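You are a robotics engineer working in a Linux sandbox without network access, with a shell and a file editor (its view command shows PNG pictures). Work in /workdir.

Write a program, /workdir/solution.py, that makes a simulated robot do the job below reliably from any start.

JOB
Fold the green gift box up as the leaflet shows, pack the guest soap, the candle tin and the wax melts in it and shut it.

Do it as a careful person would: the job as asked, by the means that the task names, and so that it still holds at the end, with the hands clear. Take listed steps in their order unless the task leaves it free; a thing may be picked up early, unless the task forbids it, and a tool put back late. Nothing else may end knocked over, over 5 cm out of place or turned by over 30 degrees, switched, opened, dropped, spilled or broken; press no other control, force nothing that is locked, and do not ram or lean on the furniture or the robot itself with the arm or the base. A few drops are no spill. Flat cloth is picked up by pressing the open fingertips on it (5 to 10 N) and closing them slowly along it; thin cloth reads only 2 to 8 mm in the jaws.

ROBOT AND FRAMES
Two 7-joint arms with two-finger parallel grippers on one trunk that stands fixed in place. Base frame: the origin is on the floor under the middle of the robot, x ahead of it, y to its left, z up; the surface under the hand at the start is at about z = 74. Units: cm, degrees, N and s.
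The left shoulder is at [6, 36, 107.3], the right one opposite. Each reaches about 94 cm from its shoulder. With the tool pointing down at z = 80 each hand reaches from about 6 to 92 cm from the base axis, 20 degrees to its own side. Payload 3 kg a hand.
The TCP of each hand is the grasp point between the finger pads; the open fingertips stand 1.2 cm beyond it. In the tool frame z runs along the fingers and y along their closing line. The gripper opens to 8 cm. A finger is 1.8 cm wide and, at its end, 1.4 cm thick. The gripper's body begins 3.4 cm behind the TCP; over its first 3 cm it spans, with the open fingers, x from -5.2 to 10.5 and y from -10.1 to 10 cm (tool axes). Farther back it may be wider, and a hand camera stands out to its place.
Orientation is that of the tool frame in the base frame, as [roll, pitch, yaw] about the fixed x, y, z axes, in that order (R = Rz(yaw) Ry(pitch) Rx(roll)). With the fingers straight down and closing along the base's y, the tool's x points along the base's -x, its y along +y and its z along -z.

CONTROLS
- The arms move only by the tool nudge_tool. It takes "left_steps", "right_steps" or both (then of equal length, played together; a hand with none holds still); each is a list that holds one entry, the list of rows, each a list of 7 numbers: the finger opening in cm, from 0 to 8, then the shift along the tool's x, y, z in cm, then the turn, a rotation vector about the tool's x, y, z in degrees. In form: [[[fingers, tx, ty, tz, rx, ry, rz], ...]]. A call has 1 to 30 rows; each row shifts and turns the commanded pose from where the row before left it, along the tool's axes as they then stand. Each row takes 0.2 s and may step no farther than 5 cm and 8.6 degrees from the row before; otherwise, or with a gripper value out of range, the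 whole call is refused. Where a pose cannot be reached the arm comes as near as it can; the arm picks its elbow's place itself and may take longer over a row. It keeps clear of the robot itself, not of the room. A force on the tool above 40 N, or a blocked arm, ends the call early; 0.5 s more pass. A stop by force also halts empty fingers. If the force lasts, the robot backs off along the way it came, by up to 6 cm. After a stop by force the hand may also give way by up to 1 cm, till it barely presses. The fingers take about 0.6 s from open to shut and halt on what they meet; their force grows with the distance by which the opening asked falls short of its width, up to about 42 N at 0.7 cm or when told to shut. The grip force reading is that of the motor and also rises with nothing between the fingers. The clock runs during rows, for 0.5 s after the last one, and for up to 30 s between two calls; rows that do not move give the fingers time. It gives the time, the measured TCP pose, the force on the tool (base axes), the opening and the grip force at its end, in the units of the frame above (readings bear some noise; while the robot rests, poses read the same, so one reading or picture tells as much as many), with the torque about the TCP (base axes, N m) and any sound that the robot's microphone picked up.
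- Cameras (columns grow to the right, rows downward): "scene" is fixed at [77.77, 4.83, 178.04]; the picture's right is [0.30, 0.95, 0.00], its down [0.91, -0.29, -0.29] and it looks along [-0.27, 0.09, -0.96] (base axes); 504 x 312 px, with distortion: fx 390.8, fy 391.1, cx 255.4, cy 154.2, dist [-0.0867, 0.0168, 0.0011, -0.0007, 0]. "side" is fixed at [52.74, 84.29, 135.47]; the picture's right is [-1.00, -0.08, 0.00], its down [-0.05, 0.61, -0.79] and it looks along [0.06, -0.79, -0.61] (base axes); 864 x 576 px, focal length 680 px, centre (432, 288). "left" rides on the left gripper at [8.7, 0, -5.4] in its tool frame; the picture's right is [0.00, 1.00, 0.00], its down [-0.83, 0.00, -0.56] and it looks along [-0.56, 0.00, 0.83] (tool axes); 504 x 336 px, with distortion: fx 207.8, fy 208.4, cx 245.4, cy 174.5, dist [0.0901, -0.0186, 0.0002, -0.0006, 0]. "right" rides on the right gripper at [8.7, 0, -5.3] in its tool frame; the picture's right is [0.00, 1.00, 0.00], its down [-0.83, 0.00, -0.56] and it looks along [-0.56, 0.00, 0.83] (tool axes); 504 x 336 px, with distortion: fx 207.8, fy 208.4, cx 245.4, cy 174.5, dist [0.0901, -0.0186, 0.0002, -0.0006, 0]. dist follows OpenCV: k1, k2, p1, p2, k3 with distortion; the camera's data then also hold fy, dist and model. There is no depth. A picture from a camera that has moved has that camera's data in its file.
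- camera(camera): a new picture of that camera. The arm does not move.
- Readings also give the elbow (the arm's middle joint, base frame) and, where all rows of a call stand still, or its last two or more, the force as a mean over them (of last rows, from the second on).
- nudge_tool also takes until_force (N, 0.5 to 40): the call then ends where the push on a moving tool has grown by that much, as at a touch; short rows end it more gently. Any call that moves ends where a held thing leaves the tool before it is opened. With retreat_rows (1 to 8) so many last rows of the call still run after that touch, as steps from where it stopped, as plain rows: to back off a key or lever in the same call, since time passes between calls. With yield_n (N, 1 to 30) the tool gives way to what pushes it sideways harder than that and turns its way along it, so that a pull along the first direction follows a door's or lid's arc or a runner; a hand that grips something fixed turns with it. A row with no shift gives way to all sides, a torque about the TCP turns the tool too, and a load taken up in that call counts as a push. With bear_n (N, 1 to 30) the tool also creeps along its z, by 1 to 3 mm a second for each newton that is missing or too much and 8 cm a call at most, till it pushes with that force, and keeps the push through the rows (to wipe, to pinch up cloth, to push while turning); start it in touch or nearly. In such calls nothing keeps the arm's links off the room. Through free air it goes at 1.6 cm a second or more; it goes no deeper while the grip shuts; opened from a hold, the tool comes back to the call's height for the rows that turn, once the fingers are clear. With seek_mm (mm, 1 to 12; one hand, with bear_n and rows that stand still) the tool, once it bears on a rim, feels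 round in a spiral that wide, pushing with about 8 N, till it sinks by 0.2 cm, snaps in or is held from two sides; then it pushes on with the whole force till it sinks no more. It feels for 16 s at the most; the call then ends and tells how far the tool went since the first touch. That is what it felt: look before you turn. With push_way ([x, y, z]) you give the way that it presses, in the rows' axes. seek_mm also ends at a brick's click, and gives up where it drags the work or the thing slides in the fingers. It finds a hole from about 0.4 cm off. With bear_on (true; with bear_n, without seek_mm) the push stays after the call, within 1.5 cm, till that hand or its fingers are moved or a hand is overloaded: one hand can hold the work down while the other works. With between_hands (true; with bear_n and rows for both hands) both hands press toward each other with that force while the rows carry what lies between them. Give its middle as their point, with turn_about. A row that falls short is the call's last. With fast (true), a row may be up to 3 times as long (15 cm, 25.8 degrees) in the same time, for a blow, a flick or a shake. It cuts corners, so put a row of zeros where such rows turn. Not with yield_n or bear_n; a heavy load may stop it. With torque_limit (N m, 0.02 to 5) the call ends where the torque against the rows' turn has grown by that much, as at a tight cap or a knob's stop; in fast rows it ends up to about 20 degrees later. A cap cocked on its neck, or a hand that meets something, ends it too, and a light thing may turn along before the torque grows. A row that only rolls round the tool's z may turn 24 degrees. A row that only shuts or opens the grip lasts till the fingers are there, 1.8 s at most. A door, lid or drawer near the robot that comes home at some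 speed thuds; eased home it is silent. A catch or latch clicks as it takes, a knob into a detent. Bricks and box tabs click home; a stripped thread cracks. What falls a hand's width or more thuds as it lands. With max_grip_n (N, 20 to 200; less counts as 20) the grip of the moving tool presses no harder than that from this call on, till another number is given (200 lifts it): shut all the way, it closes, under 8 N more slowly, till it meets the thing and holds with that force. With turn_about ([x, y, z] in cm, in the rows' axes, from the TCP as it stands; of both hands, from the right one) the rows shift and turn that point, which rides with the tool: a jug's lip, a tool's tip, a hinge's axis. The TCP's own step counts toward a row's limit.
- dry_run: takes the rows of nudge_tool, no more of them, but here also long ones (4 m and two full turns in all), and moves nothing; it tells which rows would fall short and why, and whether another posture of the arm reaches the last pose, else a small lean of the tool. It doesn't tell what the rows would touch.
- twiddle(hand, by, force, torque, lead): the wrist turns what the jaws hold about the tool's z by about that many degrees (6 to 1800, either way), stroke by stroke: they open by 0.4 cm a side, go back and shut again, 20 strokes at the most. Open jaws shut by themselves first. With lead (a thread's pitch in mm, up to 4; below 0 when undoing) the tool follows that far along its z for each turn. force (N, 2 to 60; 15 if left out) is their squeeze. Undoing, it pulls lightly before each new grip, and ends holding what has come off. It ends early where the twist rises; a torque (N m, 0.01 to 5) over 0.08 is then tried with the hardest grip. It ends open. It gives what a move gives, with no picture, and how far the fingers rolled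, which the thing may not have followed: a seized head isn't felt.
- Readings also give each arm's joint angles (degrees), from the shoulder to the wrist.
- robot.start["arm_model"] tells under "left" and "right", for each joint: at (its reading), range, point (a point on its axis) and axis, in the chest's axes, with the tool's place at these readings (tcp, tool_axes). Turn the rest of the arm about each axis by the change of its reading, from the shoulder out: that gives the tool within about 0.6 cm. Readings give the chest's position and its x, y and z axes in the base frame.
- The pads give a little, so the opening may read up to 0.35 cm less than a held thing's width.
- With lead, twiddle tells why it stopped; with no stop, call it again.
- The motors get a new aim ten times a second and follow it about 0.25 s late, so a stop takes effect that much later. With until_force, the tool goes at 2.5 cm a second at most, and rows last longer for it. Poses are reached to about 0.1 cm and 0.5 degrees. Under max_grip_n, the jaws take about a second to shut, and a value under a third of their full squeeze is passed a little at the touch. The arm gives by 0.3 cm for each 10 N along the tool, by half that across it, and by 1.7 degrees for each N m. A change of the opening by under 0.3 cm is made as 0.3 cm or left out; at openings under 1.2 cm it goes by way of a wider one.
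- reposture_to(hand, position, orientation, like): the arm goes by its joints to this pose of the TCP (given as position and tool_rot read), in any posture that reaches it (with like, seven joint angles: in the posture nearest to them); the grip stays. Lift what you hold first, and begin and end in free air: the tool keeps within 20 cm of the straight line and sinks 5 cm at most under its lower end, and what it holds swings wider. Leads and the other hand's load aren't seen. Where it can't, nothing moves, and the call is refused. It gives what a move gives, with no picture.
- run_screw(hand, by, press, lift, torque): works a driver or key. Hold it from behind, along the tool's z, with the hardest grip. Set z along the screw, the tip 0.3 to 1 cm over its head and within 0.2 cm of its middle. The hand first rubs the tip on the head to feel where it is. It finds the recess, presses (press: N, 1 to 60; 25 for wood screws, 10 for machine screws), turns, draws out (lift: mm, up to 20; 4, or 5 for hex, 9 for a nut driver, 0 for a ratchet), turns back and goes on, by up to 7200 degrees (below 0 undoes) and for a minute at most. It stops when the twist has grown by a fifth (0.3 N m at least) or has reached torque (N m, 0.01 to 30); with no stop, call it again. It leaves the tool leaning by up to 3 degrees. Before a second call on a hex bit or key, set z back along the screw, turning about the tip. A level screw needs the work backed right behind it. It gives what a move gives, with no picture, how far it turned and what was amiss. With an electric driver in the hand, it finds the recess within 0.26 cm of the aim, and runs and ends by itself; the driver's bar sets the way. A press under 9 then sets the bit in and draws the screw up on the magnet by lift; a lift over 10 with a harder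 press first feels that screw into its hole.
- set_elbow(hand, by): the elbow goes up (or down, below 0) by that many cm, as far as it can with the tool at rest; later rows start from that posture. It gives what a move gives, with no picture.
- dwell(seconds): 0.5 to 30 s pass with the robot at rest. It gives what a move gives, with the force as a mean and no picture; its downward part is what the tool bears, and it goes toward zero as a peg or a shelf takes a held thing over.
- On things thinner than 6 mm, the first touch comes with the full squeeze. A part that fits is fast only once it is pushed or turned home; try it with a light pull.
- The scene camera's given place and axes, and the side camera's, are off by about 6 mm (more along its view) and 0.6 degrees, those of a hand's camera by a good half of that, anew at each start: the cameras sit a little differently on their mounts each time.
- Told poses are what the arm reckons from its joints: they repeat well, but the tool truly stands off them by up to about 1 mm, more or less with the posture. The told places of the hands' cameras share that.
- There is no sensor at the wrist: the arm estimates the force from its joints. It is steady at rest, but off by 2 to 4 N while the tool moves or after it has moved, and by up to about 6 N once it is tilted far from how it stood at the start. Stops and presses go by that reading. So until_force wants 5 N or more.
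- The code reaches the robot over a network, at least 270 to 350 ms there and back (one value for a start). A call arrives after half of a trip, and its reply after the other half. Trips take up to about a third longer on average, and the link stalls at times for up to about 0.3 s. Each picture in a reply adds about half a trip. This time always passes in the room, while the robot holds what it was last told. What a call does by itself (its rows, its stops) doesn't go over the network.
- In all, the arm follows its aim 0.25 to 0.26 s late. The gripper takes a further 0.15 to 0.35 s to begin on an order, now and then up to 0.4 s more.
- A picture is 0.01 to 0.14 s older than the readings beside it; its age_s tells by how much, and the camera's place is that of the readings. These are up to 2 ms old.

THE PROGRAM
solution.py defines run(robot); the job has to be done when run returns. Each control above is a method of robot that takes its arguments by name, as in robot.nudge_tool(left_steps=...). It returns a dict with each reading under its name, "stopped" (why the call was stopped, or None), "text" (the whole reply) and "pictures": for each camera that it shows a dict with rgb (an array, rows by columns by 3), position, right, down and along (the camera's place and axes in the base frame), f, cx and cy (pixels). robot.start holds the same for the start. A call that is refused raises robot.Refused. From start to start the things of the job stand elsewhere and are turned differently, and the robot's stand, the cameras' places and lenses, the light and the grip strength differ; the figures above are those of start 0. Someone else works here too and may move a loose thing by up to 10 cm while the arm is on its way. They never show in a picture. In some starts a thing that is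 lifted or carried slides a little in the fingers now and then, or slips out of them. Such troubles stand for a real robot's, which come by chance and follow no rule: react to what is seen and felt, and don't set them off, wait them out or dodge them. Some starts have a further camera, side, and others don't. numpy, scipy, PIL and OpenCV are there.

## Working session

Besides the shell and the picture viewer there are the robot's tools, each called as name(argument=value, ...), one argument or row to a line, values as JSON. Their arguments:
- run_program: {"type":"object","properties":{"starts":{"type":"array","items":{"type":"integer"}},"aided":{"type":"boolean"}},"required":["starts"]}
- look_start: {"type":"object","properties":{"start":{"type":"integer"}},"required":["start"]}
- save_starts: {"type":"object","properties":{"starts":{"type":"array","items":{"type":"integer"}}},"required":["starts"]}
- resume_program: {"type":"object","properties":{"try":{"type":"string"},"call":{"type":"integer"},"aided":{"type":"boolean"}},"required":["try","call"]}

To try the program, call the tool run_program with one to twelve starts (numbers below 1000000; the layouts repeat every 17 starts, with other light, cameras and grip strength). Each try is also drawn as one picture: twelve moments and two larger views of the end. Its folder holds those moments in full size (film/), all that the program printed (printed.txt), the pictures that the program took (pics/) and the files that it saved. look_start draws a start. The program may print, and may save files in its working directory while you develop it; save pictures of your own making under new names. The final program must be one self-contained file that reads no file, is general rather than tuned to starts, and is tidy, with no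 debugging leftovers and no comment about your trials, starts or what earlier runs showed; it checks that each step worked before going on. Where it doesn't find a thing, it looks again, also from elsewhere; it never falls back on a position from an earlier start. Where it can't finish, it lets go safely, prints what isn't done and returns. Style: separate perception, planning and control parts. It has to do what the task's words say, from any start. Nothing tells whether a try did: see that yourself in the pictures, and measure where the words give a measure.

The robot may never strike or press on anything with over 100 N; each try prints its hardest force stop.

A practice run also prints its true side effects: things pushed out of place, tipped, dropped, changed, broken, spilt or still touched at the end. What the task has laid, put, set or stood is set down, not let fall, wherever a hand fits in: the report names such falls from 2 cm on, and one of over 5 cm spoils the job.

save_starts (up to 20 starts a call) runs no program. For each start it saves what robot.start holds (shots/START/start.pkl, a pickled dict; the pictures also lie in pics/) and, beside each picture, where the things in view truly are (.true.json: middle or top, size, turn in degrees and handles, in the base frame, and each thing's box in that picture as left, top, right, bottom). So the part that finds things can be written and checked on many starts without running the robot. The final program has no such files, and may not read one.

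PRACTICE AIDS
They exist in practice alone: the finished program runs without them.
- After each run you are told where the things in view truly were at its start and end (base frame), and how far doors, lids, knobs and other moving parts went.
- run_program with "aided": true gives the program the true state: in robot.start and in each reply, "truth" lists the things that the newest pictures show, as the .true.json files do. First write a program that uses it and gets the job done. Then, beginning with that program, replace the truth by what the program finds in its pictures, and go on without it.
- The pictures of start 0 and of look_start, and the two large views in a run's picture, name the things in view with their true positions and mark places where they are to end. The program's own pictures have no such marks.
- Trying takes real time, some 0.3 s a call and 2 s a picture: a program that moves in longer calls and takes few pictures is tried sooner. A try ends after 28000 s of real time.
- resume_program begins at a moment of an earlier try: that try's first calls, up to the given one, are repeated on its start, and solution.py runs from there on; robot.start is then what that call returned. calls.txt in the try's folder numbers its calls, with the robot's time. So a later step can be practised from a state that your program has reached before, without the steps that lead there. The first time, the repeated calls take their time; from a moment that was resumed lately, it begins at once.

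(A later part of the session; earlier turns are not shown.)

```bash
cd /workdir; ls; wc -l src/*; cat build.sh; cat src/0_head.py src/4_arms.py
```

```text
__pycache__
brief.sh
build.sh
dev
geo0.py
grid.py
last.sh
ortho.py
pics
runs
shots
solution.py
src
start0
v
   98 src/0_head.py
  196 src/4_arms.py
  372 src/5_skills.py
   47 src/dev_log.py
   57 src/dev_run.py
    9 src/t1.py
  779 total
cat src/0_head.py src/4_arms.py src/5_skills.py src/dev_log.py src/${1:-dev_run}.py > solution.py; python3 -m py_compile solution.py
"""Fold the green gift box, pack the soap, the tin and the wax melts in it and shut it.

Lengths are in cm, angles in degrees, forces in N. The box's frame has its origin on the table under
the middle of the floor panel, u across the blank (away from the robot), v toward the lid, z up.
"""
import math
import re
from collections import namedtuple

import cv2
import numpy as np
from scipy.optimize import least_squares
from scipy.spatial.transform import Rotation

# ---------------------------------------------------------------------------------------------
# Geometry
# ---------------------------------------------------------------------------------------------

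U, V, UP = np.eye(3)
DOWN = -UP
HANDS = {'left': 1, 'right': -1}  # the side of the box, along v, on which each hand works
TIP = 1.2                         # fingertips beyond the TCP
HALF_FINGER = 0.9                 # half a finger's width
OPEN = 8.0

Pose = namedtuple('Pose', 'p R grip')


def sin(deg):
    return math.sin(math.radians(deg))


def cos(deg):
    return math.cos(math.radians(deg))


def unit(v):
    v = np.asarray(v, float)
    return v / np.linalg.norm(v)


def turn(axis, deg):
    return Rotation.from_rotvec(unit(axis) * math.radians(deg)).as_matrix()


def tool_axes(z, x):
    """Orientation with the fingers along z and the camera toward x."""
    z = unit(z)
    x = unit(np.asarray(x, float) - z * np.dot(x, z))
    return np.stack([x, np.cross(z, x), z], axis=1)


def lengthwise(lean=0.0):
    """Jaws closing along v, camera toward the robot, fingers leaning toward +v."""
    return tool_axes([0, sin(lean), -cos(lean)], -U)


def crosswise(hand, lean=0.0):
    """Jaws closing along u, wrist and camera leaning out to the hand's own side."""
    side = HANDS[hand]
    return tool_axes([0, -side * sin(lean), -cos(lean)], side * V)


def shifted(pose, by):
    return pose._replace(p=pose.p + by)


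class Frame:
    """A level frame on the table."""

    def __init__(self, x, y, z, yaw):
        self.origin = np.array([x, y, z], float)
        self.yaw = float(yaw)
        self.R = turn(UP, yaw)

    def point(self, local):
        return self.origin + np.asarray(local, float) @ self.R.T

    def way(self, local):
        return np.asarray(local, float) @ self.R.T

    def local(self, point):
        return (np.asarray(point, float) - self.origin) @ self.R

    def pose(self, at, axes, grip, tool_point=(0, 0, TIP)):
        """The pose that puts a point of the tool at a point of this frame."""
        R = self.R @ axes
        return Pose(self.point(at) - R @ np.asarray(tool_point, float), R, grip)


# The blank, as hinge lines and panel widths.
CARD = 0.3
SIDE_HINGE, END_HINGE, WALL = 8.15, 8.65, 5.0
EAR_HINGE = 8.33
WALL_TOP, INNER_WALL = 0.66, 4.79
LID, FLAP = 16.31, 4.14
FLAP_HINGE = END_HINGE + WALL + LID
WING_HINGE, WING, WING_MIDDLE = 7.71, 4.19, 23.3


# ---------------------------------------------------------------------------------------------
# Control: the arms
# ---------------------------------------------------------------------------------------------

class Setback(Exception):
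    """A step did not go as planned; the job looks again and repeats it."""


class Linkage:
    """One arm's joints: which posture suits a pose, and how far the arm gives under a load."""

    STIFFNESS = np.array([1550, 1550, 1550, 1550, 500, 300, 50.0])  # N m / rad
    ELBOW_OUT = 20

    def __init__(self, start, hand):
        model = start['arm_model'][hand]
        chest, axes = np.array(start['chest position']), np.array(start['chest axes'])
        self.side, self.zero, self.range = HANDS[hand], np.array(model['at']), np.array(model['range'])
        self.range[1, 0] = 3  # one of the shoulder's two ways to each elbow place
        self.points = np.array(model['point']) @ axes + chest
        self.axes = np.array([unit(a) for a in np.array(model['axis']) @ axes])
        self.tcp = np.array(model['tcp']) @ axes + chest
        self.tool = (np.array(model['tool_axes']) @ axes).T

    def chain(self, joints):
        """The TCP, the tool's axes, and a point and the axis of each joint."""
        R, t, points, axes = np.eye(3), np.zeros(3), [], []
        for point, axis, angle in zip(self.points, self.axes, np.array(joints) - self.zero):
            points.append(R @ point + t)
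            axes.append(R @ axis)
            joint = turn(axis, angle)
            t = t + R @ (point - joint @ point)
            R = R @ joint
        return R @ self.tcp + t, R @ self.tool, np.array(points), np.array(axes)

    def posture(self, pose):
        """Joint angles for a pose with the elbow up and a little out, in no one's way."""

        def miss(joints):
            tcp, tool, points, _ = self.chain(joints)
            outward = self.side * unit(np.cross(UP, points[4] - points[0]))
            elbow = unit(np.cross(np.cross(points[4] - points[0], points[3] - points[0]), points[4] - points[0]))
            return np.r_[tcp - pose.p, 20 * (tool - pose.R).ravel(), 5 * (elbow @ outward - sin(self.ELBOW_OUT))]

        x, y, _ = pose.p - self.points[0]
        heading = math.degrees(math.atan2(-self.side * y, x))
        yaw = (self.side * math.degrees(math.atan2(-pose.R[1, 0], -pose.R[0, 0])) + 250) % 360 - 250
        seed = np.clip([heading - 45, 28, 45, 125, 20, 45, heading + yaw], *(self.range + [1, -1]).T)
        return least_squares(miss, seed, bounds=self.range.T, max_nfev=25).x

    def give(self, joints, wrench):
        """Shift (cm) and turn (rad) of the TCP under a force and a torque (N m)."""
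        tcp, _, points, axes = self.chain(joints)
        jacobian = np.vstack([np.cross(axes, tcp - points).T / 100, axes.T])
        motion = jacobian @ (jacobian.T @ wrench / self.STIFFNESS)
        return 100 * motion[:3], motion[3:]


class Arms:
    """Moves both hands through poses of the base frame and keeps their latest readings."""

    MAX_ROWS = 30

    def __init__(self, robot):
        self.robot = robot
        self.readings = robot.start
        self.linkage = {hand: Linkage(robot.start, hand) for hand in HANDS}
        self.aim = {hand: self.pose(hand) for hand in HANDS}
        self.clicks = 0

    def pose(self, hand):
        R = Rotation.from_euler('xyz', self.readings[hand + '_tool_rot'], degrees=True).as_matrix()
        return Pose(np.array(self.readings[hand + '_position']), R, min(OPEN, max(0.0, self.width(hand))))

    def where(self, hand, tool_point=(0, 0, TIP)):
        pose = self.pose(hand)
        return pose.p + pose.R @ np.asarray(tool_point, float)

    def force(self, hand):
        return np.array(self.readings[hand + '_contact_force'])

    def width(self, hand):
        return self.readings[hand + '_grip_width']

    def squeeze(self, hand):
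        return self.readings[hand + '_grip_force']

    def loaded(self, hand, pose, loads):
        """The aim that brings the tool to a pose while it bears the loads, as (tool point, force)."""
        wrench = sum(np.r_[force, np.cross(pose.R @ np.asarray(point) / 100, force)] for point, force in loads)
        shift, twist = self.linkage[hand].give(self.readings[hand + '_joint angles'], wrench)
        return Pose(pose.p - shift, Rotation.from_rotvec(-twist).as_matrix() @ pose.R, pose.grip)

    def move(self, ways, step=4.0, swing=7.5, **options):
        """Take each hand through its poses, at most step cm and swing degrees a row."""
        paths = {hand: self._path(self.aim[hand], way, step, swing) for hand, way in ways.items()}
        rows = max(len(path) for path in paths.values())
        paths = {hand: path + path[-1:] * (rows - len(path)) for hand, path in paths.items()}
        for first in range(0, rows, self.MAX_ROWS):
            stop = self._nudge({hand: path[first:first + self.MAX_ROWS] for hand, path in paths.items()}, options)
            if not stop:
                continue
            if 'left the tool' in stop:
                row = first + int(re.search(r'row (\d+)', stop).group(1)) - 1
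                return self.move({hand: path[min(row, rows - 1):] for hand, path in paths.items()}, **options)
            if 'until_force' in options and 'as was asked' in stop:
                return True
            raise Setback(stop)
        return False

    def settle(self):
        """Bring hands that stand off their aim onto it."""
        ways = {}
        for hand, aim in self.aim.items():
            pose = self.pose(hand)
            off = Rotation.from_matrix(pose.R @ aim.R.T).magnitude()
            astray = np.linalg.norm(pose.p - aim.p) > 0.15 or off > 0.012
            if astray and np.linalg.norm(self.force(hand)) < 5:
                ways[hand] = [aim]
                self._adopt(hand)
        if ways:
            self.move(ways)

    def reach(self, ways, **options):
        self.move(ways, **options)
        self.settle()

    def stand(self, hand, pose):
        """Go to a pose through free air and take up the arm's usual posture there."""
        self.move({hand: [pose]})
        try:
            self.readings = self.robot.reposture_to(
                hand=hand, position=pose.p.tolist(), like=self.linkage[hand].posture(pose).tolist(),
                orientation=Rotation.from_matrix(pose.R).as_euler('xyz', degrees=True).tolist())
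        except self.robot.Refused:
            log('REFUSED')  #D
            return
        self._adopt(hand)
        if self.readings['stopped']:
            raise Setback(self.readings['stopped'])

    def lift(self, by, *hands):
        self.move({hand: [shifted(self.aim[hand], by * UP)] for hand in hands})

    def grip(self, hand, opening, **options):
        self.move({hand: [self.aim[hand]._replace(grip=opening)] * 4}, **options)

    def bear(self, hand, force, grip=None, keep=False):
        """Press straight down with a force; with keep, go on pressing while the other hand works."""
        aim = self.aim[hand] if grip is None else self.aim[hand]._replace(grip=grip)
        options = {'bear_on': True} if keep else {}
        self.move({hand: [aim] * 6}, bear_n=force, push_way=(aim.R.T @ DOWN).tolist(), **options)

    def touch(self, hand, depth=2.5):
        """Go down until the fingers meet something; tells whether they did."""
        return self.move({hand: [shifted(self.aim[hand], depth * DOWN)]}, step=0.25, until_force=5)

    def picture(self, camera):
        return self.robot.camera(camera=camera)['pictures'][camera]

    def _adopt(self, hand):
        self.aim[hand] = self.pose(hand)._replace(grip=self.aim[hand].grip)

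    @staticmethod
    def _path(start, way, step, swing):
        path = []
        for goal in way:
            twist = Rotation.from_matrix(start.R.T @ goal.R).as_rotvec()
            rows = max(1, math.ceil(np.linalg.norm(goal.p - start.p) / step),
                       math.ceil(math.degrees(np.linalg.norm(twist)) / swing))
            for part in np.arange(1, rows + 1) / rows:
                R = start.R @ Rotation.from_rotvec(twist * part).as_matrix()
                path.append(Pose(start.p + (goal.p - start.p) * part, R, goal.grip))
            start = goal
        return path

    def _nudge(self, paths, options):
        steps = {}
        for hand, path in paths.items():
            rows = []
            for pose in path:
                last = self.aim[hand]
                twist = Rotation.from_matrix(last.R.T @ pose.R).as_rotvec(degrees=True)
                rows.append([float(pose.grip), *(last.R.T @ (pose.p - last.p)).tolist(), *twist.tolist()])
                self.aim[hand] = pose
            steps[hand + '_steps'] = [rows]
        self.readings = self.robot.nudge_tool(**steps, **options)
        self.clicks += str(self.readings.get('heard', '')).count('click')
        short = [f'{key}: {why}' for key, why in self.readings.items() if 'out of reach' in key]
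        stop = self.readings['stopped'] or ', '.join(short)
        if stop or 'bear_n' in options:
            for hand in paths:
                self._adopt(hand)
        return stop
```

```bash
cd /workdir; cat src/5_skills.py
```

```text
# ---------------------------------------------------------------------------------------------
# Control: folding
# ---------------------------------------------------------------------------------------------

class Flap:
    """A panel on the rim of the blank, with the hand that folds it by its outer finger."""

    def __init__(self, arms, box, hand, hinge, outward, camera, width, lean=0.0, gain=1.0, binding=20):
        self.arms, self.hand, self.width, self.lean, self.gain = arms, hand, width, lean, gain
        self.binding = binding  # N cm that the crease resists with when it is folded right over
        self.hinge = box.point([*hinge, 0])
        self.outward, self.camera = box.way(outward), box.way(camera)
        self.outer = np.sign(np.cross(DOWN, self.camera) @ self.outward)
        self.corner = HALF_FINGER if lean else 0.0
        self.straddle = width + 1.2

    def pad(self, grip):
        """The lower edge of the outer finger's pad, in the tool frame."""
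        return np.array([self.corner, self.outer * grip / 2, TIP])

    def pose(self, out, up, roll=0.0, grip=OPEN, inward=0.0, down=0.0, hold=0.0):
        """The aim for the pad's edge, measured from the hinge, as it pushes inward and down and
        the inner finger holds the blank down."""
        R = turn(np.cross(self.outward, UP), roll) @ tool_axes(
            DOWN * cos(self.lean) - self.camera * sin(self.lean), self.camera)
        pad = self.pad(grip)
        inner = [self.corner, -self.outer * (grip / 2 + 1.15), TIP]
        finger_give = inward / 60 if grip < OPEN else 0.0
        at = self.hinge + self.outward * (out - finger_give) + UP * up
        loads = [(pad, self.outward * inward + UP * down), (inner, UP * hold)]
        return self.arms.loaded(self.hand, Pose(at - R @ pad, R, grip), loads)

    def thrust(self, angle):
        """The force that the hand bears along the panel."""
        angle *= self.gain
        return self.arms.force(self.hand) @ (self.outward * cos(angle) + UP * sin(angle))

    def scooped(self, angle, thrust):
        """The pad wedged against the panel's cut edge, carrying it up by friction."""
        angle *= self.gain
        slant = angle - math.degrees(math.asin(min(1.9 * angle, 25) / self.width / thrust))
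        up = 0.18 + self.width * sin(angle) - CARD / 2 * cos(angle)
        roll = math.degrees(math.asin((up - 0.33) / 9.15))
        out = self.width * cos(angle) + CARD / 2 * sin(angle)
        return self.pose(out, up, roll, OPEN, thrust * cos(slant), thrust * sin(slant), 5)

    def bent(self, angle, pushing=True, clear=0.0):
        """The pad pushing the panel, once it stands off the table, to an angle."""
        moment = np.interp(angle, [20, 60, 138, 143], [24, 18, 18, self.binding]) if pushing else 0.0
        if angle <= 90:
            out = self.width * cos(angle) + CARD / 2 * sin(angle) + clear
            up = CARD / 2 + self.width * sin(angle) - CARD / 2 * cos(angle) - 0.9
            roll = np.interp(angle, [25, 70], [-3, 0])
            return self.pose(out, up, roll, self.straddle, moment / self.width / sin(angle), 2 * pushing)
        reach = self.width - 0.9
        out = reach * cos(angle) + CARD / 2 * sin(angle)
        up = CARD / 2 + reach * sin(angle) - CARD / 2 * cos(angle)
        return self.pose(out, up, 0, self.straddle, moment / reach * sin(angle), -moment / reach * cos(angle))


def facing_flaps(arms, box, hinge, width, middle, binding=20):
    """Two panels across the blank from each other, one for each hand."""
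    return [Flap(arms, box, hand, (side * hinge, middle + 2.3 * side), side * U, side * V, width, 24, 1, binding)
            for hand, side in HANDS.items()]


def scoop(arms, flaps, thrust):
    """Break the creases of two opposite panels that lie flat, by squeezing their cut edges."""

    def both(way, **options):
        arms.move({flap.hand: way(flap) for flap in flaps}, **options)

    both(lambda f: [f.pose(f.width + 0.85, 9, -4), f.pose(f.width + 0.85, 3, -4)])
    arms.settle()
    both(lambda f: [f.pose(f.width + 0.85, 0.8, -4)], step=1)
    both(lambda f: [f.pose(f.width + 0.85, -0.1, -4, down=3)], step=0.3)
    for flap in flaps:
        flap.hinge[2] += np.clip(arms.where(flap.hand, flap.pad(OPEN))[2] - 0.05 - flap.hinge[2], -0.2, 0.3)
    log('table', [f.hinge[2] for f in flaps])  #D
    both(lambda f: [f.pose(f.width + 0.85, 0.03, -4, down=4), f.pose(f.width, 0.03, -4, down=4),
                    f.pose(f.width, 0.03, -4, inward=8, down=4)], step=0.3)
    both(lambda f: [f.pose(f.width, 0.03, -1.7, OPEN, 8, 3, 3), f.pose(f.width, 0.03, -1.7, OPEN, thrust, 2, 6)],
         step=0.3, swing=1)
    asked = thrust + np.clip(thrust - np.mean([f.thrust(0) for f in flaps]), -4, 8)
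    both(lambda f: [f.pose(f.width, 0.03, -1.7, OPEN, asked, 2, 6)])
    log('squeezed %.1f' % asked)  #D
    for angle in range(6, 43, 6):
        both(lambda f: [f.scooped(angle - 3, asked), f.scooped(angle, asked)])
        felt = np.mean([f.thrust(angle) for f in flaps])
        log('scoop %d %.1f %.1f' % (angle, asked, felt))  #D
        asked = np.clip(asked + 0.5 * (thrust - felt - angle / 30), thrust - 8, thrust + 9)
    both(lambda f: [f.pose(f.width + 0.85, f.width * sin(42 * f.gain), 12), f.pose(f.width + 0.85, 8)], step=0.8)
    log('scooped')  #D


def straddle(arms, flaps):
    """Put each hand's outer finger against the cut edge of its scooped panel."""
    arms.reach({f.hand: [f.pose(f.width + 1, up, 0, f.straddle) for up in (9, 3)] for f in flaps})
    arms.move({f.hand: [f.bent(18, False, clear=1), f.bent(18, False)] for f in flaps}, step=0.7)


def bend(arms, flap, angle):
    """Fold a straddled panel over to an angle, and come back with it."""
    arms.move({flap.hand: [flap.bent(a) for a in [*np.arange(18, angle - 2, 5), angle]]}, step=1)
    log('bent')  #D
    if angle > 140:
        wanted = flap.bent(angle, pushing=False)
        short = np.clip(arms.pose(flap.hand).p[2] - wanted.p[2], 0, 0.4)
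        arms.move({flap.hand: [shifted(arms.aim[flap.hand], 1.3 * short * DOWN)] * 2}, step=0.2)
        log('short %.2f' % short)  #D
    arms.move({flap.hand: [flap.bent(a, False) for a in [*np.arange(angle, 92, -8), 90]]}, step=1)


def bend_pair(arms, flaps, angle):
    """Fold two opposite scooped panels in turn; the idle hand keeps the blank from sliding."""
    first, second = flaps
    straddle(arms, flaps)
    bend(arms, first, angle)
    arms.move({first.hand: [first.pose(CARD / 2, first.width - 3.6, 0, first.straddle)]}, step=0.7)
    log('stop')  #D
    bend(arms, second, angle)
    arms.move({f.hand: [f.pose(3, f.width - 1.5, 0, f.straddle), f.pose(3, 10, 0, f.straddle)] for f in flaps}, step=1)
    log('released')  #D


def hold_down(arms, box, hand, v, force):
    """Pin the blank to the table with the open fingers."""
    arms.reach({hand: [box.pose((0, v, z), lengthwise(), OPEN) for z in (10, 2.3)]})
    if not arms.touch(hand, 3):
        raise Setback('the %s hand did not meet the blank' % hand)
    arms.bear(hand, force, keep=True)


def fold_ear(arms, box, hand, side):
    """Swing an ear round into the box and squeeze it against its side wall."""
    end, wide = HANDS[hand], 6.5

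    def pad(inward, beyond, grip=wide, z=3.5):
        at = (side * (SIDE_HINGE - inward + grip / 2), end * (EAR_HINGE + beyond), z + 0.34)
        return box.pose(at, crosswise(hand, 22), grip, (-HALF_FINGER, 0, TIP))

    def swung(angle, reach=4.4):
        lag = np.interp(angle, [60, 110], [1.3, 0])
        return pad(reach * sin(angle) - CARD / 2 * cos(angle) - lag, reach * cos(angle) + CARD / 2 * sin(angle))

    arms.reach({hand: [pad(-4.6, 4.2, z=9), pad(-4.6, 4.2, z=6.2)]})
    arms.move({hand: [pad(-4.6, 4.2)] + [swung(a) for a in range(10, 121, 10)] + [pad(3.3, -4)]}, step=1)
    arms.move({hand: [pad(1.05, -4, 1.2)] * 4}, step=0.4)
    log('ear squeezed')  #D
    arms.move({hand: [pad(3.6, -4)] * 3 + [swung(a) for a in (120, 100, 80, 65)]}, step=1)
    arms.lift(6, hand)


def raise_front(arms, box):
    """With the floor pinned, lift the front panels by their scooped end to crease the front wall."""

    def outer_pad(v, z, lean):
        return box.pose((0, v, z), lengthwise(lean), 6.0, (0, -3, TIP))

    hold_down(arms, box, 'left', 9, 20)
    arms.reach({'right': [outer_pad(-20, 9, 14), outer_pad(-20, 2.5, 14)]})
    arms.move({'right': [outer_pad(*w) for w in (
        (-20, 0.6, 14), (-18.3, 0.6, 14), (-17.3, 1.4, 18), (-16, 2.8, 22), (-14.5, 4.3, 22),
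        (-13, 5.5, 22), (-11, 6.8, 22), (-8.7, 7.5, 22))]}, step=0.5)
    log('front up')  #D
    arms.move({'right': [outer_pad(-15, 7.5, 22), outer_pad(-18, 12, 12)]}, step=1)
    arms.lift(10, 'left')


def press_back_ears(arms, box):
    """Pin the box by the tops of its back ears, which also draws both sides upright."""

    def tips(z, grip):
        return box.pose((0, 8.6, z), crosswise('left', 12), grip)

    arms.reach({'left': [tips(11, OPEN), tips(6.8, OPEN)]})
    arms.move({'left': [tips(5.5, OPEN), tips(5.2, 7.5), tips(4.9, 7.0)]}, step=0.3)
    for grip in (7.0, 6.2, 5.4):
        arms.bear('left', 15, grip, keep=True)
        log('ears pressed')  #D


def front_jaws(box, z, grip, v=-8.3):
    """The right hand's jaws astride the finished front wall."""
    return box.pose((0, v, z), lengthwise(), grip)


def roll_front(arms, box):
    """Push the front wall up and roll the inner wall over the ears and down behind it."""

    def inner_pad(v, z, lean, grip=5.3):
        return box.pose((0, v, z), lengthwise(lean), grip, (0, grip / 2, TIP))

    arms.reach({'right': [inner_pad(-17, 12, 12), inner_pad(-17.5, 7.2, 12)]})
    arms.move({'right': [inner_pad(v, z, 12) for v, z in ((-10, 7.5), (-8, 7.6), (-6.6, 7.2), (-6.2, 6.3))]}, step=0.6)
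    log('over')  #D
    way = ((-6.5, 5.7, 8, 4), (-6.6, 5, 4, 2.8), (-6.6, 4.3, 0, 2.3), (-6.3, 3.9, 0, 2.6), (-5.4, 3, 0, 3.5),
           (-5.6, 1.8, 0, 3.3), (-6.4, 1.4, 0, 2.4), (-7.2, 1.4, 0, 1.6))
    for w in way:
        arms.move({'right': [inner_pad(*w)] * 2}, step=0.4)
        log(str(w))  #D


def click_tabs(arms, box):
    """Bear on the front wall while the jaws sweep the tabs along the floor into their slots."""
    before = arms.clicks
    for force in (20, 26, 16, 30):
        level = box.local(arms.where('right'))[1]
        arms.move({'right': [front_jaws(box, 1.5, 1.6, level)] + [front_jaws(box, 1.5, 0.0, level)] * 4}, step=0.4)
        log('centred')  #D
        arms.grip('right', 2.0)
        for grip in (2.0, 0.5, 1.3):
            arms.bear('right', force, grip)
            log('tabs %d %.1f' % (force, grip))  #D
        if arms.clicks - before >= 2:
            return True
    return False


def pinch_front(arms, box):
    """Hold the box by its front wall."""
    arms.reach({'right': [front_jaws(box, 12, 3.5), front_jaws(box, 6.5, 3.5)]})
    arms.move({'right': [front_jaws(box, 1.3, 3.5)] + [front_jaws(box, 1.3, 0.0)] * 4}, step=1)
    log('front pinched')  #D


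def lid_flap(arms, box):
    return Flap(arms, box, 'left', (0, FLAP_HINGE), V, -U, FLAP)


def crease_flap(arms, box, angle):
    flap = lid_flap(arms, box)
    straddle(arms, [flap])
    bend(arms, flap, angle)
    arms.move({'left': [flap.pose(3.4, 2.4, 0, flap.straddle)]}, step=1)
    log('flap creased')  #D


def lift_lid(arms, box, fold):
    """Lift the lid by its flap, which rests at the angle fold, to crease the back wall."""

    def jaws(rise, grip, beyond=0.0):
        def way(angle):
            return np.array([0, cos(angle), sin(angle)])
        at = END_HINGE * V + CARD / 2 * UP + (WALL + LID) * way(rise) + (2.2 + beyond) * way(rise + fold)
        return box.pose(at, lengthwise(rise + fold - 90), grip)

    arms.reach({'left': [jaws(0, 4.0, 4), jaws(0, 4.0)]}, step=1)
    arms.grip('left', 0.0)
    log('flap pinched')  #D
    arms.move({'left': [jaws(rise, 0.0) for rise in range(4, 61, 4)]}, step=1.5)
    log('lifted')  #D
    arms.move({'left': [jaws(rise, 0.0) for rise in range(56, 23, -4)]}, step=1.5)
    arms.move({'left': [jaws(24, 4.0)] * 3 + [jaws(24, 4.0, 7)]})
    log('lid let go')  #D


def behind_lid(box, v, z):
    return box.pose((0, v, z), crosswise('left', 32), OPEN, (-HALF_FINGER, 0, TIP))


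def pushing_lid(box, rise):
    """The left fingertips behind the lid while it rises with the back wall."""
    reach = np.interp(rise, [30, 90], [20, 17.5])
    return behind_lid(box, END_HINGE + reach * cos(rise), CARD / 2 + reach * sin(rise))


def raise_back(arms, box):
    """Push the lid from behind until the back wall stands, and let it spring back."""
    arms.reach({'left': [behind_lid(box, 37, 20), behind_lid(box, 37, 5)]})
    arms.move({'left': [behind_lid(box, 28.5, 3.4)]}, step=1)
    arms.move({'left': [pushing_lid(box, rise) for rise in range(10, 101, 5)]}, step=1.5)
    log('back up')  #D
    arms.move({'left': [pushing_lid(box, rise) for rise in range(95, 29, -5)]}, step=2)
    log('back let go')  #D


def shut_lid(arms, box):
    """Swing the lid over with the left hand; the right holds the box, then tucks the flap in."""

    def front(v, z, edge):
        return box.pose((0, v, z), crosswise('right', 38), OPEN, (edge * HALF_FINGER, 0, TIP))

    def on_lid(angle, reach):
        lean = np.interp(angle, [40, 85], [32, 0])
        off = CARD / 2 + HALF_FINGER * abs(sin(90 - lean - angle))
        at = (0, END_HINGE - reach * sin(angle) + off * cos(angle),
              CARD / 2 + WALL + reach * cos(angle) + off * sin(angle))
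        return box.pose(at, crosswise('left', lean), OPEN)

    arms.reach({'right': [front(-14, 13, 1), front(-8.5, 8, 1)]})
    arms.move({'right': [front(-8.5, 6.3, 1)]}, step=0.7)
    if not arms.touch('right', 1.8):
        raise Setback('the right hand did not meet the front wall')
    arms.bear('right', 16, keep=True)
    arms.move({'left': [pushing_lid(box, rise) for rise in range(30, 91, 5)]}, step=1.5)
    arms.move({'left': [on_lid(angle, np.interp(angle, [20, 42], [12, 9])) for angle in range(6, 43, 4)]}, step=1)
    log('lid 42')  #D
    arms.reach({'right': [front(-8.8, 6.2, 1), front(-14.5, 8.2, -1)]}, step=0.7)
    log('hold off')  #D
    arms.move({'left': [on_lid(angle, np.interp(angle, [42, 58], [9, 6.5])) for angle in range(45, 61, 3)]}, step=0.7)
    log('lid 60')  #D
    arms.move({'left': [on_lid(angle, 6.5) for angle in (64, 68, 72)]}, step=0.4)
    log('lid 72')  #D
    for v, z in ((-10.5, 8.2), (-9.3, 8.0), (-8.2, 7.7), (-7.4, 7.3)):
        arms.move({'right': [front(v, z, -1)]}, step=0.4)
        log('tuck')  #D
    arms.move({'left': [on_lid(77, 6.5)], 'right': [front(-7.6, 6.9, -1)]}, step=0.2)
    log('lid 77')  #D
    arms.move({'right': [front(-12, 7.5, -1)]}, step=1)
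    log('off')  #D
    arms.move({'left': [on_lid(angle, 6.5) for angle in (82, 86, 90)]}, step=0.3)
    log('lid 90')  #D
    arms.bear('left', 12)
    log('pressed')  #D
    arms.lift(3, 'left')
    log('up')  #D
    arms.lift(12, 'left', 'right')
    log('shut')  #D


# ---------------------------------------------------------------------------------------------
# Control: carrying
# ---------------------------------------------------------------------------------------------

GRASP_HEIGHT = 0.9
CARRY_HEIGHT = 11.0


def over(spot, z, grip):
    """Fingertips at a height over a spot, the jaws closing across the spot's u."""
    return spot.pose((0, 0, z), tool_axes(DOWN, U), grip)


def pick(arms, hand, spot, width):
    """Take up a thing by its width; tells whether it is in the jaws."""
    wide = min(OPEN, width + 3)
    arms.reach({hand: [over(spot, CARRY_HEIGHT, wide), over(spot, 4, wide)]})
    if arms.move({hand: [over(spot, GRASP_HEIGHT, wide)]}, step=0.5, until_force=8):
        arms.move({hand: [over(spot, CARRY_HEIGHT, wide)]}, step=2)
        return False
    arms.move({hand: [over(spot, GRASP_HEIGHT, 0)] * 7}, max_grip_n=20)
    arms.move({hand: [over(spot, 2, 0), over(spot, CARRY_HEIGHT, 0)]}, step=1.5)
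    log('picked')  #D
    return abs(arms.width(hand) - width) < 0.6


def put(arms, hand, spot, width):
    """Set the held thing down on a spot."""
    arms.reach({hand: [over(spot, CARRY_HEIGHT, 0)]}, step=3)
    arms.move({hand: [over(spot, GRASP_HEIGHT + 3, 0)]}, step=1.5)
    arms.move({hand: [over(spot, GRASP_HEIGHT - 0.3, 0)]}, step=0.3, until_force=5)
    log('down')  #D
    arms.grip(hand, width + 0.9)
    arms.move({hand: [over(spot, 3.5, width + 0.9), over(spot, CARRY_HEIGHT, width + 0.9)]}, step=1.5, max_grip_n=200)
    log('put')  #D


def drag(arms, box, goal):
    """Slide the flat blank along the table with the left fingertips."""
    grasp = (0, 6, 0)
    arms.reach({'left': [box.pose((0, 6, z), lengthwise(), OPEN) for z in (10, 2.3)]})
    if not arms.touch('left', 3):
        raise Setback('the left hand did not meet the blank')
    arms.bear('left', 16)
    start, slip = arms.aim['left'], 1.15
    shift = (goal.point(grasp) - box.point(grasp)) * [slip, slip, 0]
    end = Pose(start.p + shift, turn(UP, (goal.yaw - box.yaw) * slip) @ start.R, OPEN)
    arms.move({'left': [end]}, step=1.5, swing=3, bear_n=16)
    arms.lift(11, 'left')
```

```bash
cd /workdir; cat src/dev_log.py src/dev_run.py; cat last.sh brief.sh
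```

```text
import builtins, pickle
np.set_printoptions(precision=2, suppress=True, linewidth=200)
_f=open('log.txt','w'); TRUTH={}; DEV={'n':0,'arms':None}
def _note(r):
    t=r.get('truth')
    if t:
        for x in (t['things'] if isinstance(t,dict) else t): TRUTH[x['name'].replace('green gift box ','')]=dict(x,n=DEV['n'])
def true_box():
    b=TRUTH['green gift box']; return Frame(b['centre'][0],b['centre'][1],74,b['yaw'])
def say(*a): builtins.print(*a,file=_f,flush=True)
def log(tag,*more):
    a=DEV['arms']
    if 'green gift box' in TRUTH:
        B=true_box(); b=TRUTH['green gift box']
        an=' '.join(''.join(w[0] for w in k.split()).upper()+'=%.0f'%v['now'] for k,v in sorted(TRUTH.items()) if 'now' in v and abs(v['now'])>0.4 and v['n']==DEV['n'])
        tail=f"{an} {b['centre'][:2]} {b['yaw']} {b['tilt']}"
    else: B=DEV.get('box') or Frame(0,0,74,0); tail=''
    say(tag,*more,*[f"{h[0]}{B.local(a.where(h))} F{np.round(B.R.T@a.force(h))} g{a.width(h):.1f}" for h in HANDS],tail,'#%d'%DEV['n'])
class Spy:
    def __init__(s,robot):
        s._r=robot; s.start=dict(robot.start); s.Refused=robot.Refused
        if 'arm_model' not in s.start: s.start.update(MODEL)
        _note(s.start)
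    def __getattr__(s,name):
        def call(**k):
            r=getattr(s._r,name)(**k); DEV['n']+=1; _note(r)
            if r.get('stopped') and 'as was asked' not in r['stopped']: say('STOP',r['stopped'][:200],'#%d'%DEV['n'])
            if r.get('heard'): say('HEARD',r['heard'])
            return r
        return call
_init=Arms.__init__
def _i(s,robot): _init(s,robot); DEV['arms']=s
Arms.__init__=_i
_nud=Arms._nudge
def _n(s,paths,options):
    st=_nud(s,paths,options)
    for h in paths:
        if np.linalg.norm(s.pose(h).p-s.aim[h].p)>0.8 and np.linalg.norm(s.force(h))<8: say('OFF',h,s.pose(h).p-s.aim[h].p,np.array(s.readings[h+'_joint angles']),s.readings['text'][:s.readings['text'].find('clock')][:400].replace('\n',' | '),'#%d'%DEV['n'])
    return st
Arms._nudge=_n
def post(a): say('   Q',*[f"{np.array(a.readings[h+'_joint angles']).round().astype(int).tolist()} e{np.array(a.readings[h+'_elbow']).round().astype(int).tolist()}" for h in HANDS],a.readings['clock'])
SHOTS=[]
def shoot(a,tag,cams=('left','right','scene')):
    pics={c:a.picture(c) for c in cams}; SHOTS.append(dict(tag=tag,pics=pics,truth={k:dict(v) for k,v in TRUTH.items()},n=DEV['n'],readings={k:v for k,v in a.readings.items() if k not in('pictures','truth')})); pickle.dump(SHOTS,open('shots.pkl','wb'))
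MODEL={'arm_model': {'left': {'at': [26.3, 17.86, 4.78, 101.19, -1.69, 60.98, 31.65], 'range': [[-164.0, 164.0], [-99.0, 99.0], [-164.0, 164.0], [6.0, 174.0], [-164.0, 164.0], [-33.0, 179.0], [-209.0, 119.0]], 'point': [[6.0, 36.0, 0.0], [6.0, 36.0, 0.0], [14.69, 31.71, 30.08], [21.4, 27.62, 27.56], [53.52, 8.1, 16.16], [53.52, 8.1, 16.16], [61.02, 3.48, 5.47]], 'axis': [[0.0, 0.0, -1.0], [0.443, 0.8965, 0.0], [-0.2749, 0.1359, -0.9518], [0.5126, 0.8583, -0.0256], [-0.7446, 0.4591, 0.4846], [0.5249, 0.8511, 0.0002], [-0.0007, 0.0002, 1.0]], 'slides': [False, False, False, False, False, False, False], 'tcp': [61.02, 3.48, -4.53], 'tool_axes': [[-1.0, 0.0003, -0.0007], [0.0003, 1.0, -0.0002], [0.0007, -0.0002, -1.0]]}, 'right': {'at': [-18.23, -11.81, 0.48, 142.41, 0.11, 49.37, -17.89], 'range': [[-164.0, 164.0], [-99.0, 99.0], [-164.0, 164.0], [6.0, 174.0], [-164.0, 164.0], [-33.0, 179.0], [-209.0, 119.0]], 'point': [[6.0, -36.0, 0.0], [6.0, -36.0, 0.0], [-0.15, -33.98, 30.93], [7.55, -36.44, 32.62], [40.42, -47.0, 13.9], [40.42, -47.0, 13.9], [48.8, -49.7, 3.21]], 'axis': [[0.0, 0.0, 1.0], [0.3128, 0.9498, 0.0], [-0.1945, 0.064, 0.9788], [0.3051, 0.9523, -0.0017], [0.7228, -0.2327, -0.6507], [0.3062, 0.952, -0.0003], [0.0006, -0.0005, -1.0]], 'slides': [False, False, False, False, False, False, False], 'tcp': [48.81, -49.71, -6.79], 'tool_axes': [[-1.0, -0.001, -0.0006], [-0.001, 1.0, -0.0005], [0.0006, -0.0005, -1.0]]}}, 'chest axes': [[1.0, 0.0, 0.0], [0.0, 1.0, 0.0], [0.0, 0.0, 1.0]], 'chest position': [0.0, -0.0, 107.32]}
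def park(arms,box,left=(0,24,16),right=(0,-22,16)):
    arms.move({h:[box.pose(at,box.R.T@arms.aim[h].R,OPEN)] for h,at in (('left',left),('right',right)) if at})
def pack(arms):
    for name,w,(u,v,a) in (('guest soap',4.6,(2.1,3,-90)),('candle tin',5.2,(0,-3.8,-90)),('wax melts',3.8,(-3.7,2.3,-180))):
        t=TRUTH[name]; yaw=(t['yaw']+225)%180-225 if w!=5.2 else -90
        assert pick(arms,'right',Frame(*t['centre'][:2],74,yaw),w)
        b=true_box(); put(arms,'right',Frame(*b.point((u,v,CARD)),b.yaw+a),w); t=TRUTH[name]; say(b.local(t['centre']),t['yaw']-b.yaw,t['n'])
def view(arms,tag,l=(-2,22,20),r=(-2,-12,20),lc=False,rc=False):
    post(arms); b=true_box()
    for h,at,c in (('right',r,rc),('left',l,lc)):
        if at: arms.stand(h,b.pose(at,crosswise(h) if c else tool_axes([-sin(10),0,-cos(10)],-U),OPEN))
    post(arms); log('view'); shoot(arms,tag)
def run(robot):
    robot=Spy(robot); arms=Arms(robot); B=true_box
    wings=lambda:facing_flaps(arms,B(),WING_HINGE,WING,WING_MIDDLE)
    sides=lambda:facing_flaps(arms,B(),SIDE_HINGE,WALL,-2,55)
    def s0():
        goal=Frame(49,6,74,3); view(arms,'start',r=(-2,-20,20))
        for _ in range(3):
            if np.linalg.norm(B().origin-goal.origin)<1.5 and abs(B().yaw-goal.yaw)<3: break
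            drag(arms,B(),goal); log('dragged')
        view(arms,'flat'); view(arms,'flat2',(2,30,20),(-2,-8,20),1,1); b=B(); arms.move({'left':[b.pose((8,30,14),crosswise('left',24),8)],'right':[b.pose((-8,17,14),crosswise('right',24),8)]})
        scoop(arms,wings(),24); shoot(arms,'wings scooped')
    def s1(): bend_pair(arms,wings(),164)
    def s2():
        view(arms,'wings',(6,12,16),(-6,-10,16),1,1); scoop(arms,sides(),24); shoot(arms,'sides scooped'); bend_pair(arms,sides(),148)
    def s3():
        view(arms,'sides',(0,19,16),(-3,-16,16),1,0)
        hold_down(arms,B(),'right',-11,15)
        for s in (-1,1): fold_ear(arms,B(),'left',s); log('ear')
        arms.lift(10,'right'); view(arms,'back ears',(-3,19,16),(0,-16,16),0,1); hold_down(arms,B(),'left',12.5,15)
        for s in (-1,1): fold_ear(arms,B(),'right',s); log('ear')
        park(arms,B(),None,(0,-18,14)); arms.lift(10,'left')
    def s4():
        view(arms,'ears')
        b=B(); scoop(arms,[lid_flap(arms,b),Flap(arms,b,'right',(0,-14.1),-V,-U,5.0,gain=1.2)],24)
        view(arms,'ends scooped')
        raise_front(arms,B()); log('front')
    def s5():
        if FIRST!=5: view(arms,'front',(0,14,18),(-2,-16,18),1,0); press_back_ears(arms,B()); roll_front(arms,B())
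        arms.lift(8,'left')
        if not click_tabs(arms,B()): raise Setback('tabs')
        arms.grip('right',3); arms.lift(9,'right')
    def s6():
        view(arms,'tabs')
        pinch_front(arms,B()); crease_flap(arms,B(),120)
        lift_lid(arms,B(),62); shoot(arms,'lid lifted'); raise_back(arms,B())
        arms.grip('right',4); arms.lift(9,'right'); arms.move({'left':[behind_lid(B(),36,12),behind_lid(B(),36,26)]}); log('ready')
    def s7():
        view(arms,'open',(-2,24,28)); pack(arms)
    def s8():
        view(arms,'packed',(0,36,26),(0,-14,16),1,1); arms.move({'left':[behind_lid(B(),36,9),behind_lid(B(),28,7)]}); shut_lid(arms,B()); robot.dwell(seconds=10); log('wait'); view(arms,'shut')
    try:
        for i,s in enumerate((s0,s1,s2,s3,s4,s5,s6,s7,s8)):
            if i>=FIRST: say('== stage',i,'#%d'%DEV['n']); s()
    except Setback as e: say('SETBACK',e); log('at'); post(arms)
FIRST=5
d=$(ls -d runs/* | tail -${1:-1} | head -1); echo $d; sed -E 's/ (LBE|LFE|RBE|RFE)=(8[5-9]|9[0-5])//g; s/\. /,/g; s/  +/ /g; s/\[ /[/g; s/\.\]/]/g' $d/log.txt | cut -c1-230
sh last.sh $1 | grep -v -E "^(${2:-table|ear sq|squeezed|ears pr|\(})" | sed -E 's/ (FW=(89|90)|LS=89|RS=89|WT=(79|80|81)|IW=(99|100))//g'
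```

```bash
cd /workdir; sh last.sh | tail -14; ls runs/076_start6 runs/076_start6/film; tail -8 runs/076_start6/calls.txt | cut -c1-300
```

```text
 Q [-121, 30, 133, 144, -18, 68, 37] e[5, 48, 137] [-23, 21, 59, 120, -16, 59, 34] e[23, -36, 135] 468.5
view l[-2.04 24, 27.97] F[-1, 1, 0] g8.0 r[-2.04 -12, 19.94] F[2, 0,-0] g8.0 FW=89 IW=90 LLW=90 LS=89 L=1 LF=61 RLW=91 RS=89 WT=89 [50.2, 5.9] 11.0 0 #42
picked l[-1.97 23.97 27.99] F[-2, 1, 2] g8.0 r[-11.51 -26.57 11.06] F[-1, 1,-1] g4.6 BW=33 FW=89 IW=90 LLW=90 LS=89 L=1 LF=61 RLW=91 WT=89 [50.2, 5.9] 11.0 0 #49
down l[-1.98 23.98 27.99] F[-1, 1, 1] g8.0 r[2.21 3.05 1.29] F[0, 0,-0] g4.6 BW=33 FW=89 IW=90 LS=89 LF=61 RS=89 WT=89 [50.2, 5.9] 11.0 0 #52
put l[-1.97 23.99 27.98] F[-1, 1, 1] g8.0 r[2.06 2.92 11.33] F[0,-0, 1] g5.6 BW=33 FW=89 IW=90 LS=89 LF=61 RS=89 WT=89 [50.2, 5.9] 11.0 0 #54
[2.08 2.85 1.4 ] 90.0 54
picked l[-1.98 23.98 28, ] F[-0, 1, 1] g8.0 r[5.91 -43.7 10.98] F[1, 1,-1] g5.1 BW=33 FW=89 LLW=90 LS=89 L=1 LF=61 RLW=91 WT=89 [50.2, 5.9] 11.0 0 #59
down l[-1.97 24, 27.99] F[-1, 2, 1] g8.0 r[-0.04 -3.82 1.14] F[1,2,0] g5.1 BW=33 FW=89 IW=90 LS=89 LF=61 RS=89 WT=89 [50.2, 5.9] 11.0 0 #62
put l[-1.98 23.99 27.99] F[-1, 2, 2] g8.0 r[-0.04 -3.82 11.33] F[-0, 1, 0] g6.1 BW=33 FW=89 IW=90 LS=89 LF=61 RS=89 WT=89 [50.2, 5.9] 11.0 0 #64
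[-0.14 -3.84 1.4 ] -15.0 64
STOP stopped in row 6 (right hand): the arm was blocked (forearm on something outside); the commanded pose is now the measured one #66
SETBACK stopped in row 6 (right hand): the arm was blocked (forearm on something outside); the commanded pose is now the measured one
at l[-1.96 23.95 28, ] F[-0, 1, 0] g8.0 r[-10.8 -37.19 2.42] F[0, 1,-1] g6.8 BW=33 FW=89 IW=90 LLW=90 L=1 LF=61 RLW=91 WT=89 [50.2, 5.9] 11.0 0 #66
 Q [-122, 29, 134, 144, -18, 68, 36] e[6, 48, 138] [-58, 32, 50, 147, -66, 27, -59] e[23, -51, 131] 526.0
runs/076_start6:
calls.txt
film
film.png
log.txt
pics
printed.txt
shots.pkl
solution.py

runs/076_start6/film:
00_0s.png
01_28s.png
02_56s.png
03_79s.png
04_110s.png
05_138s.png
06_186s.png
07_235s.png
08_291s.png
09_366s.png
10_459s.png
11_526s.png
255 507.0 s nudge_tool
256 510.6 s nudge_tool
257 512.4 s nudge_tool
258 515.7 s nudge_tool
259 517.7 s nudge_tool
260 520.0 s nudge_tool
261 523.0 s nudge_tool
262 526.0 s nudge_tool
```

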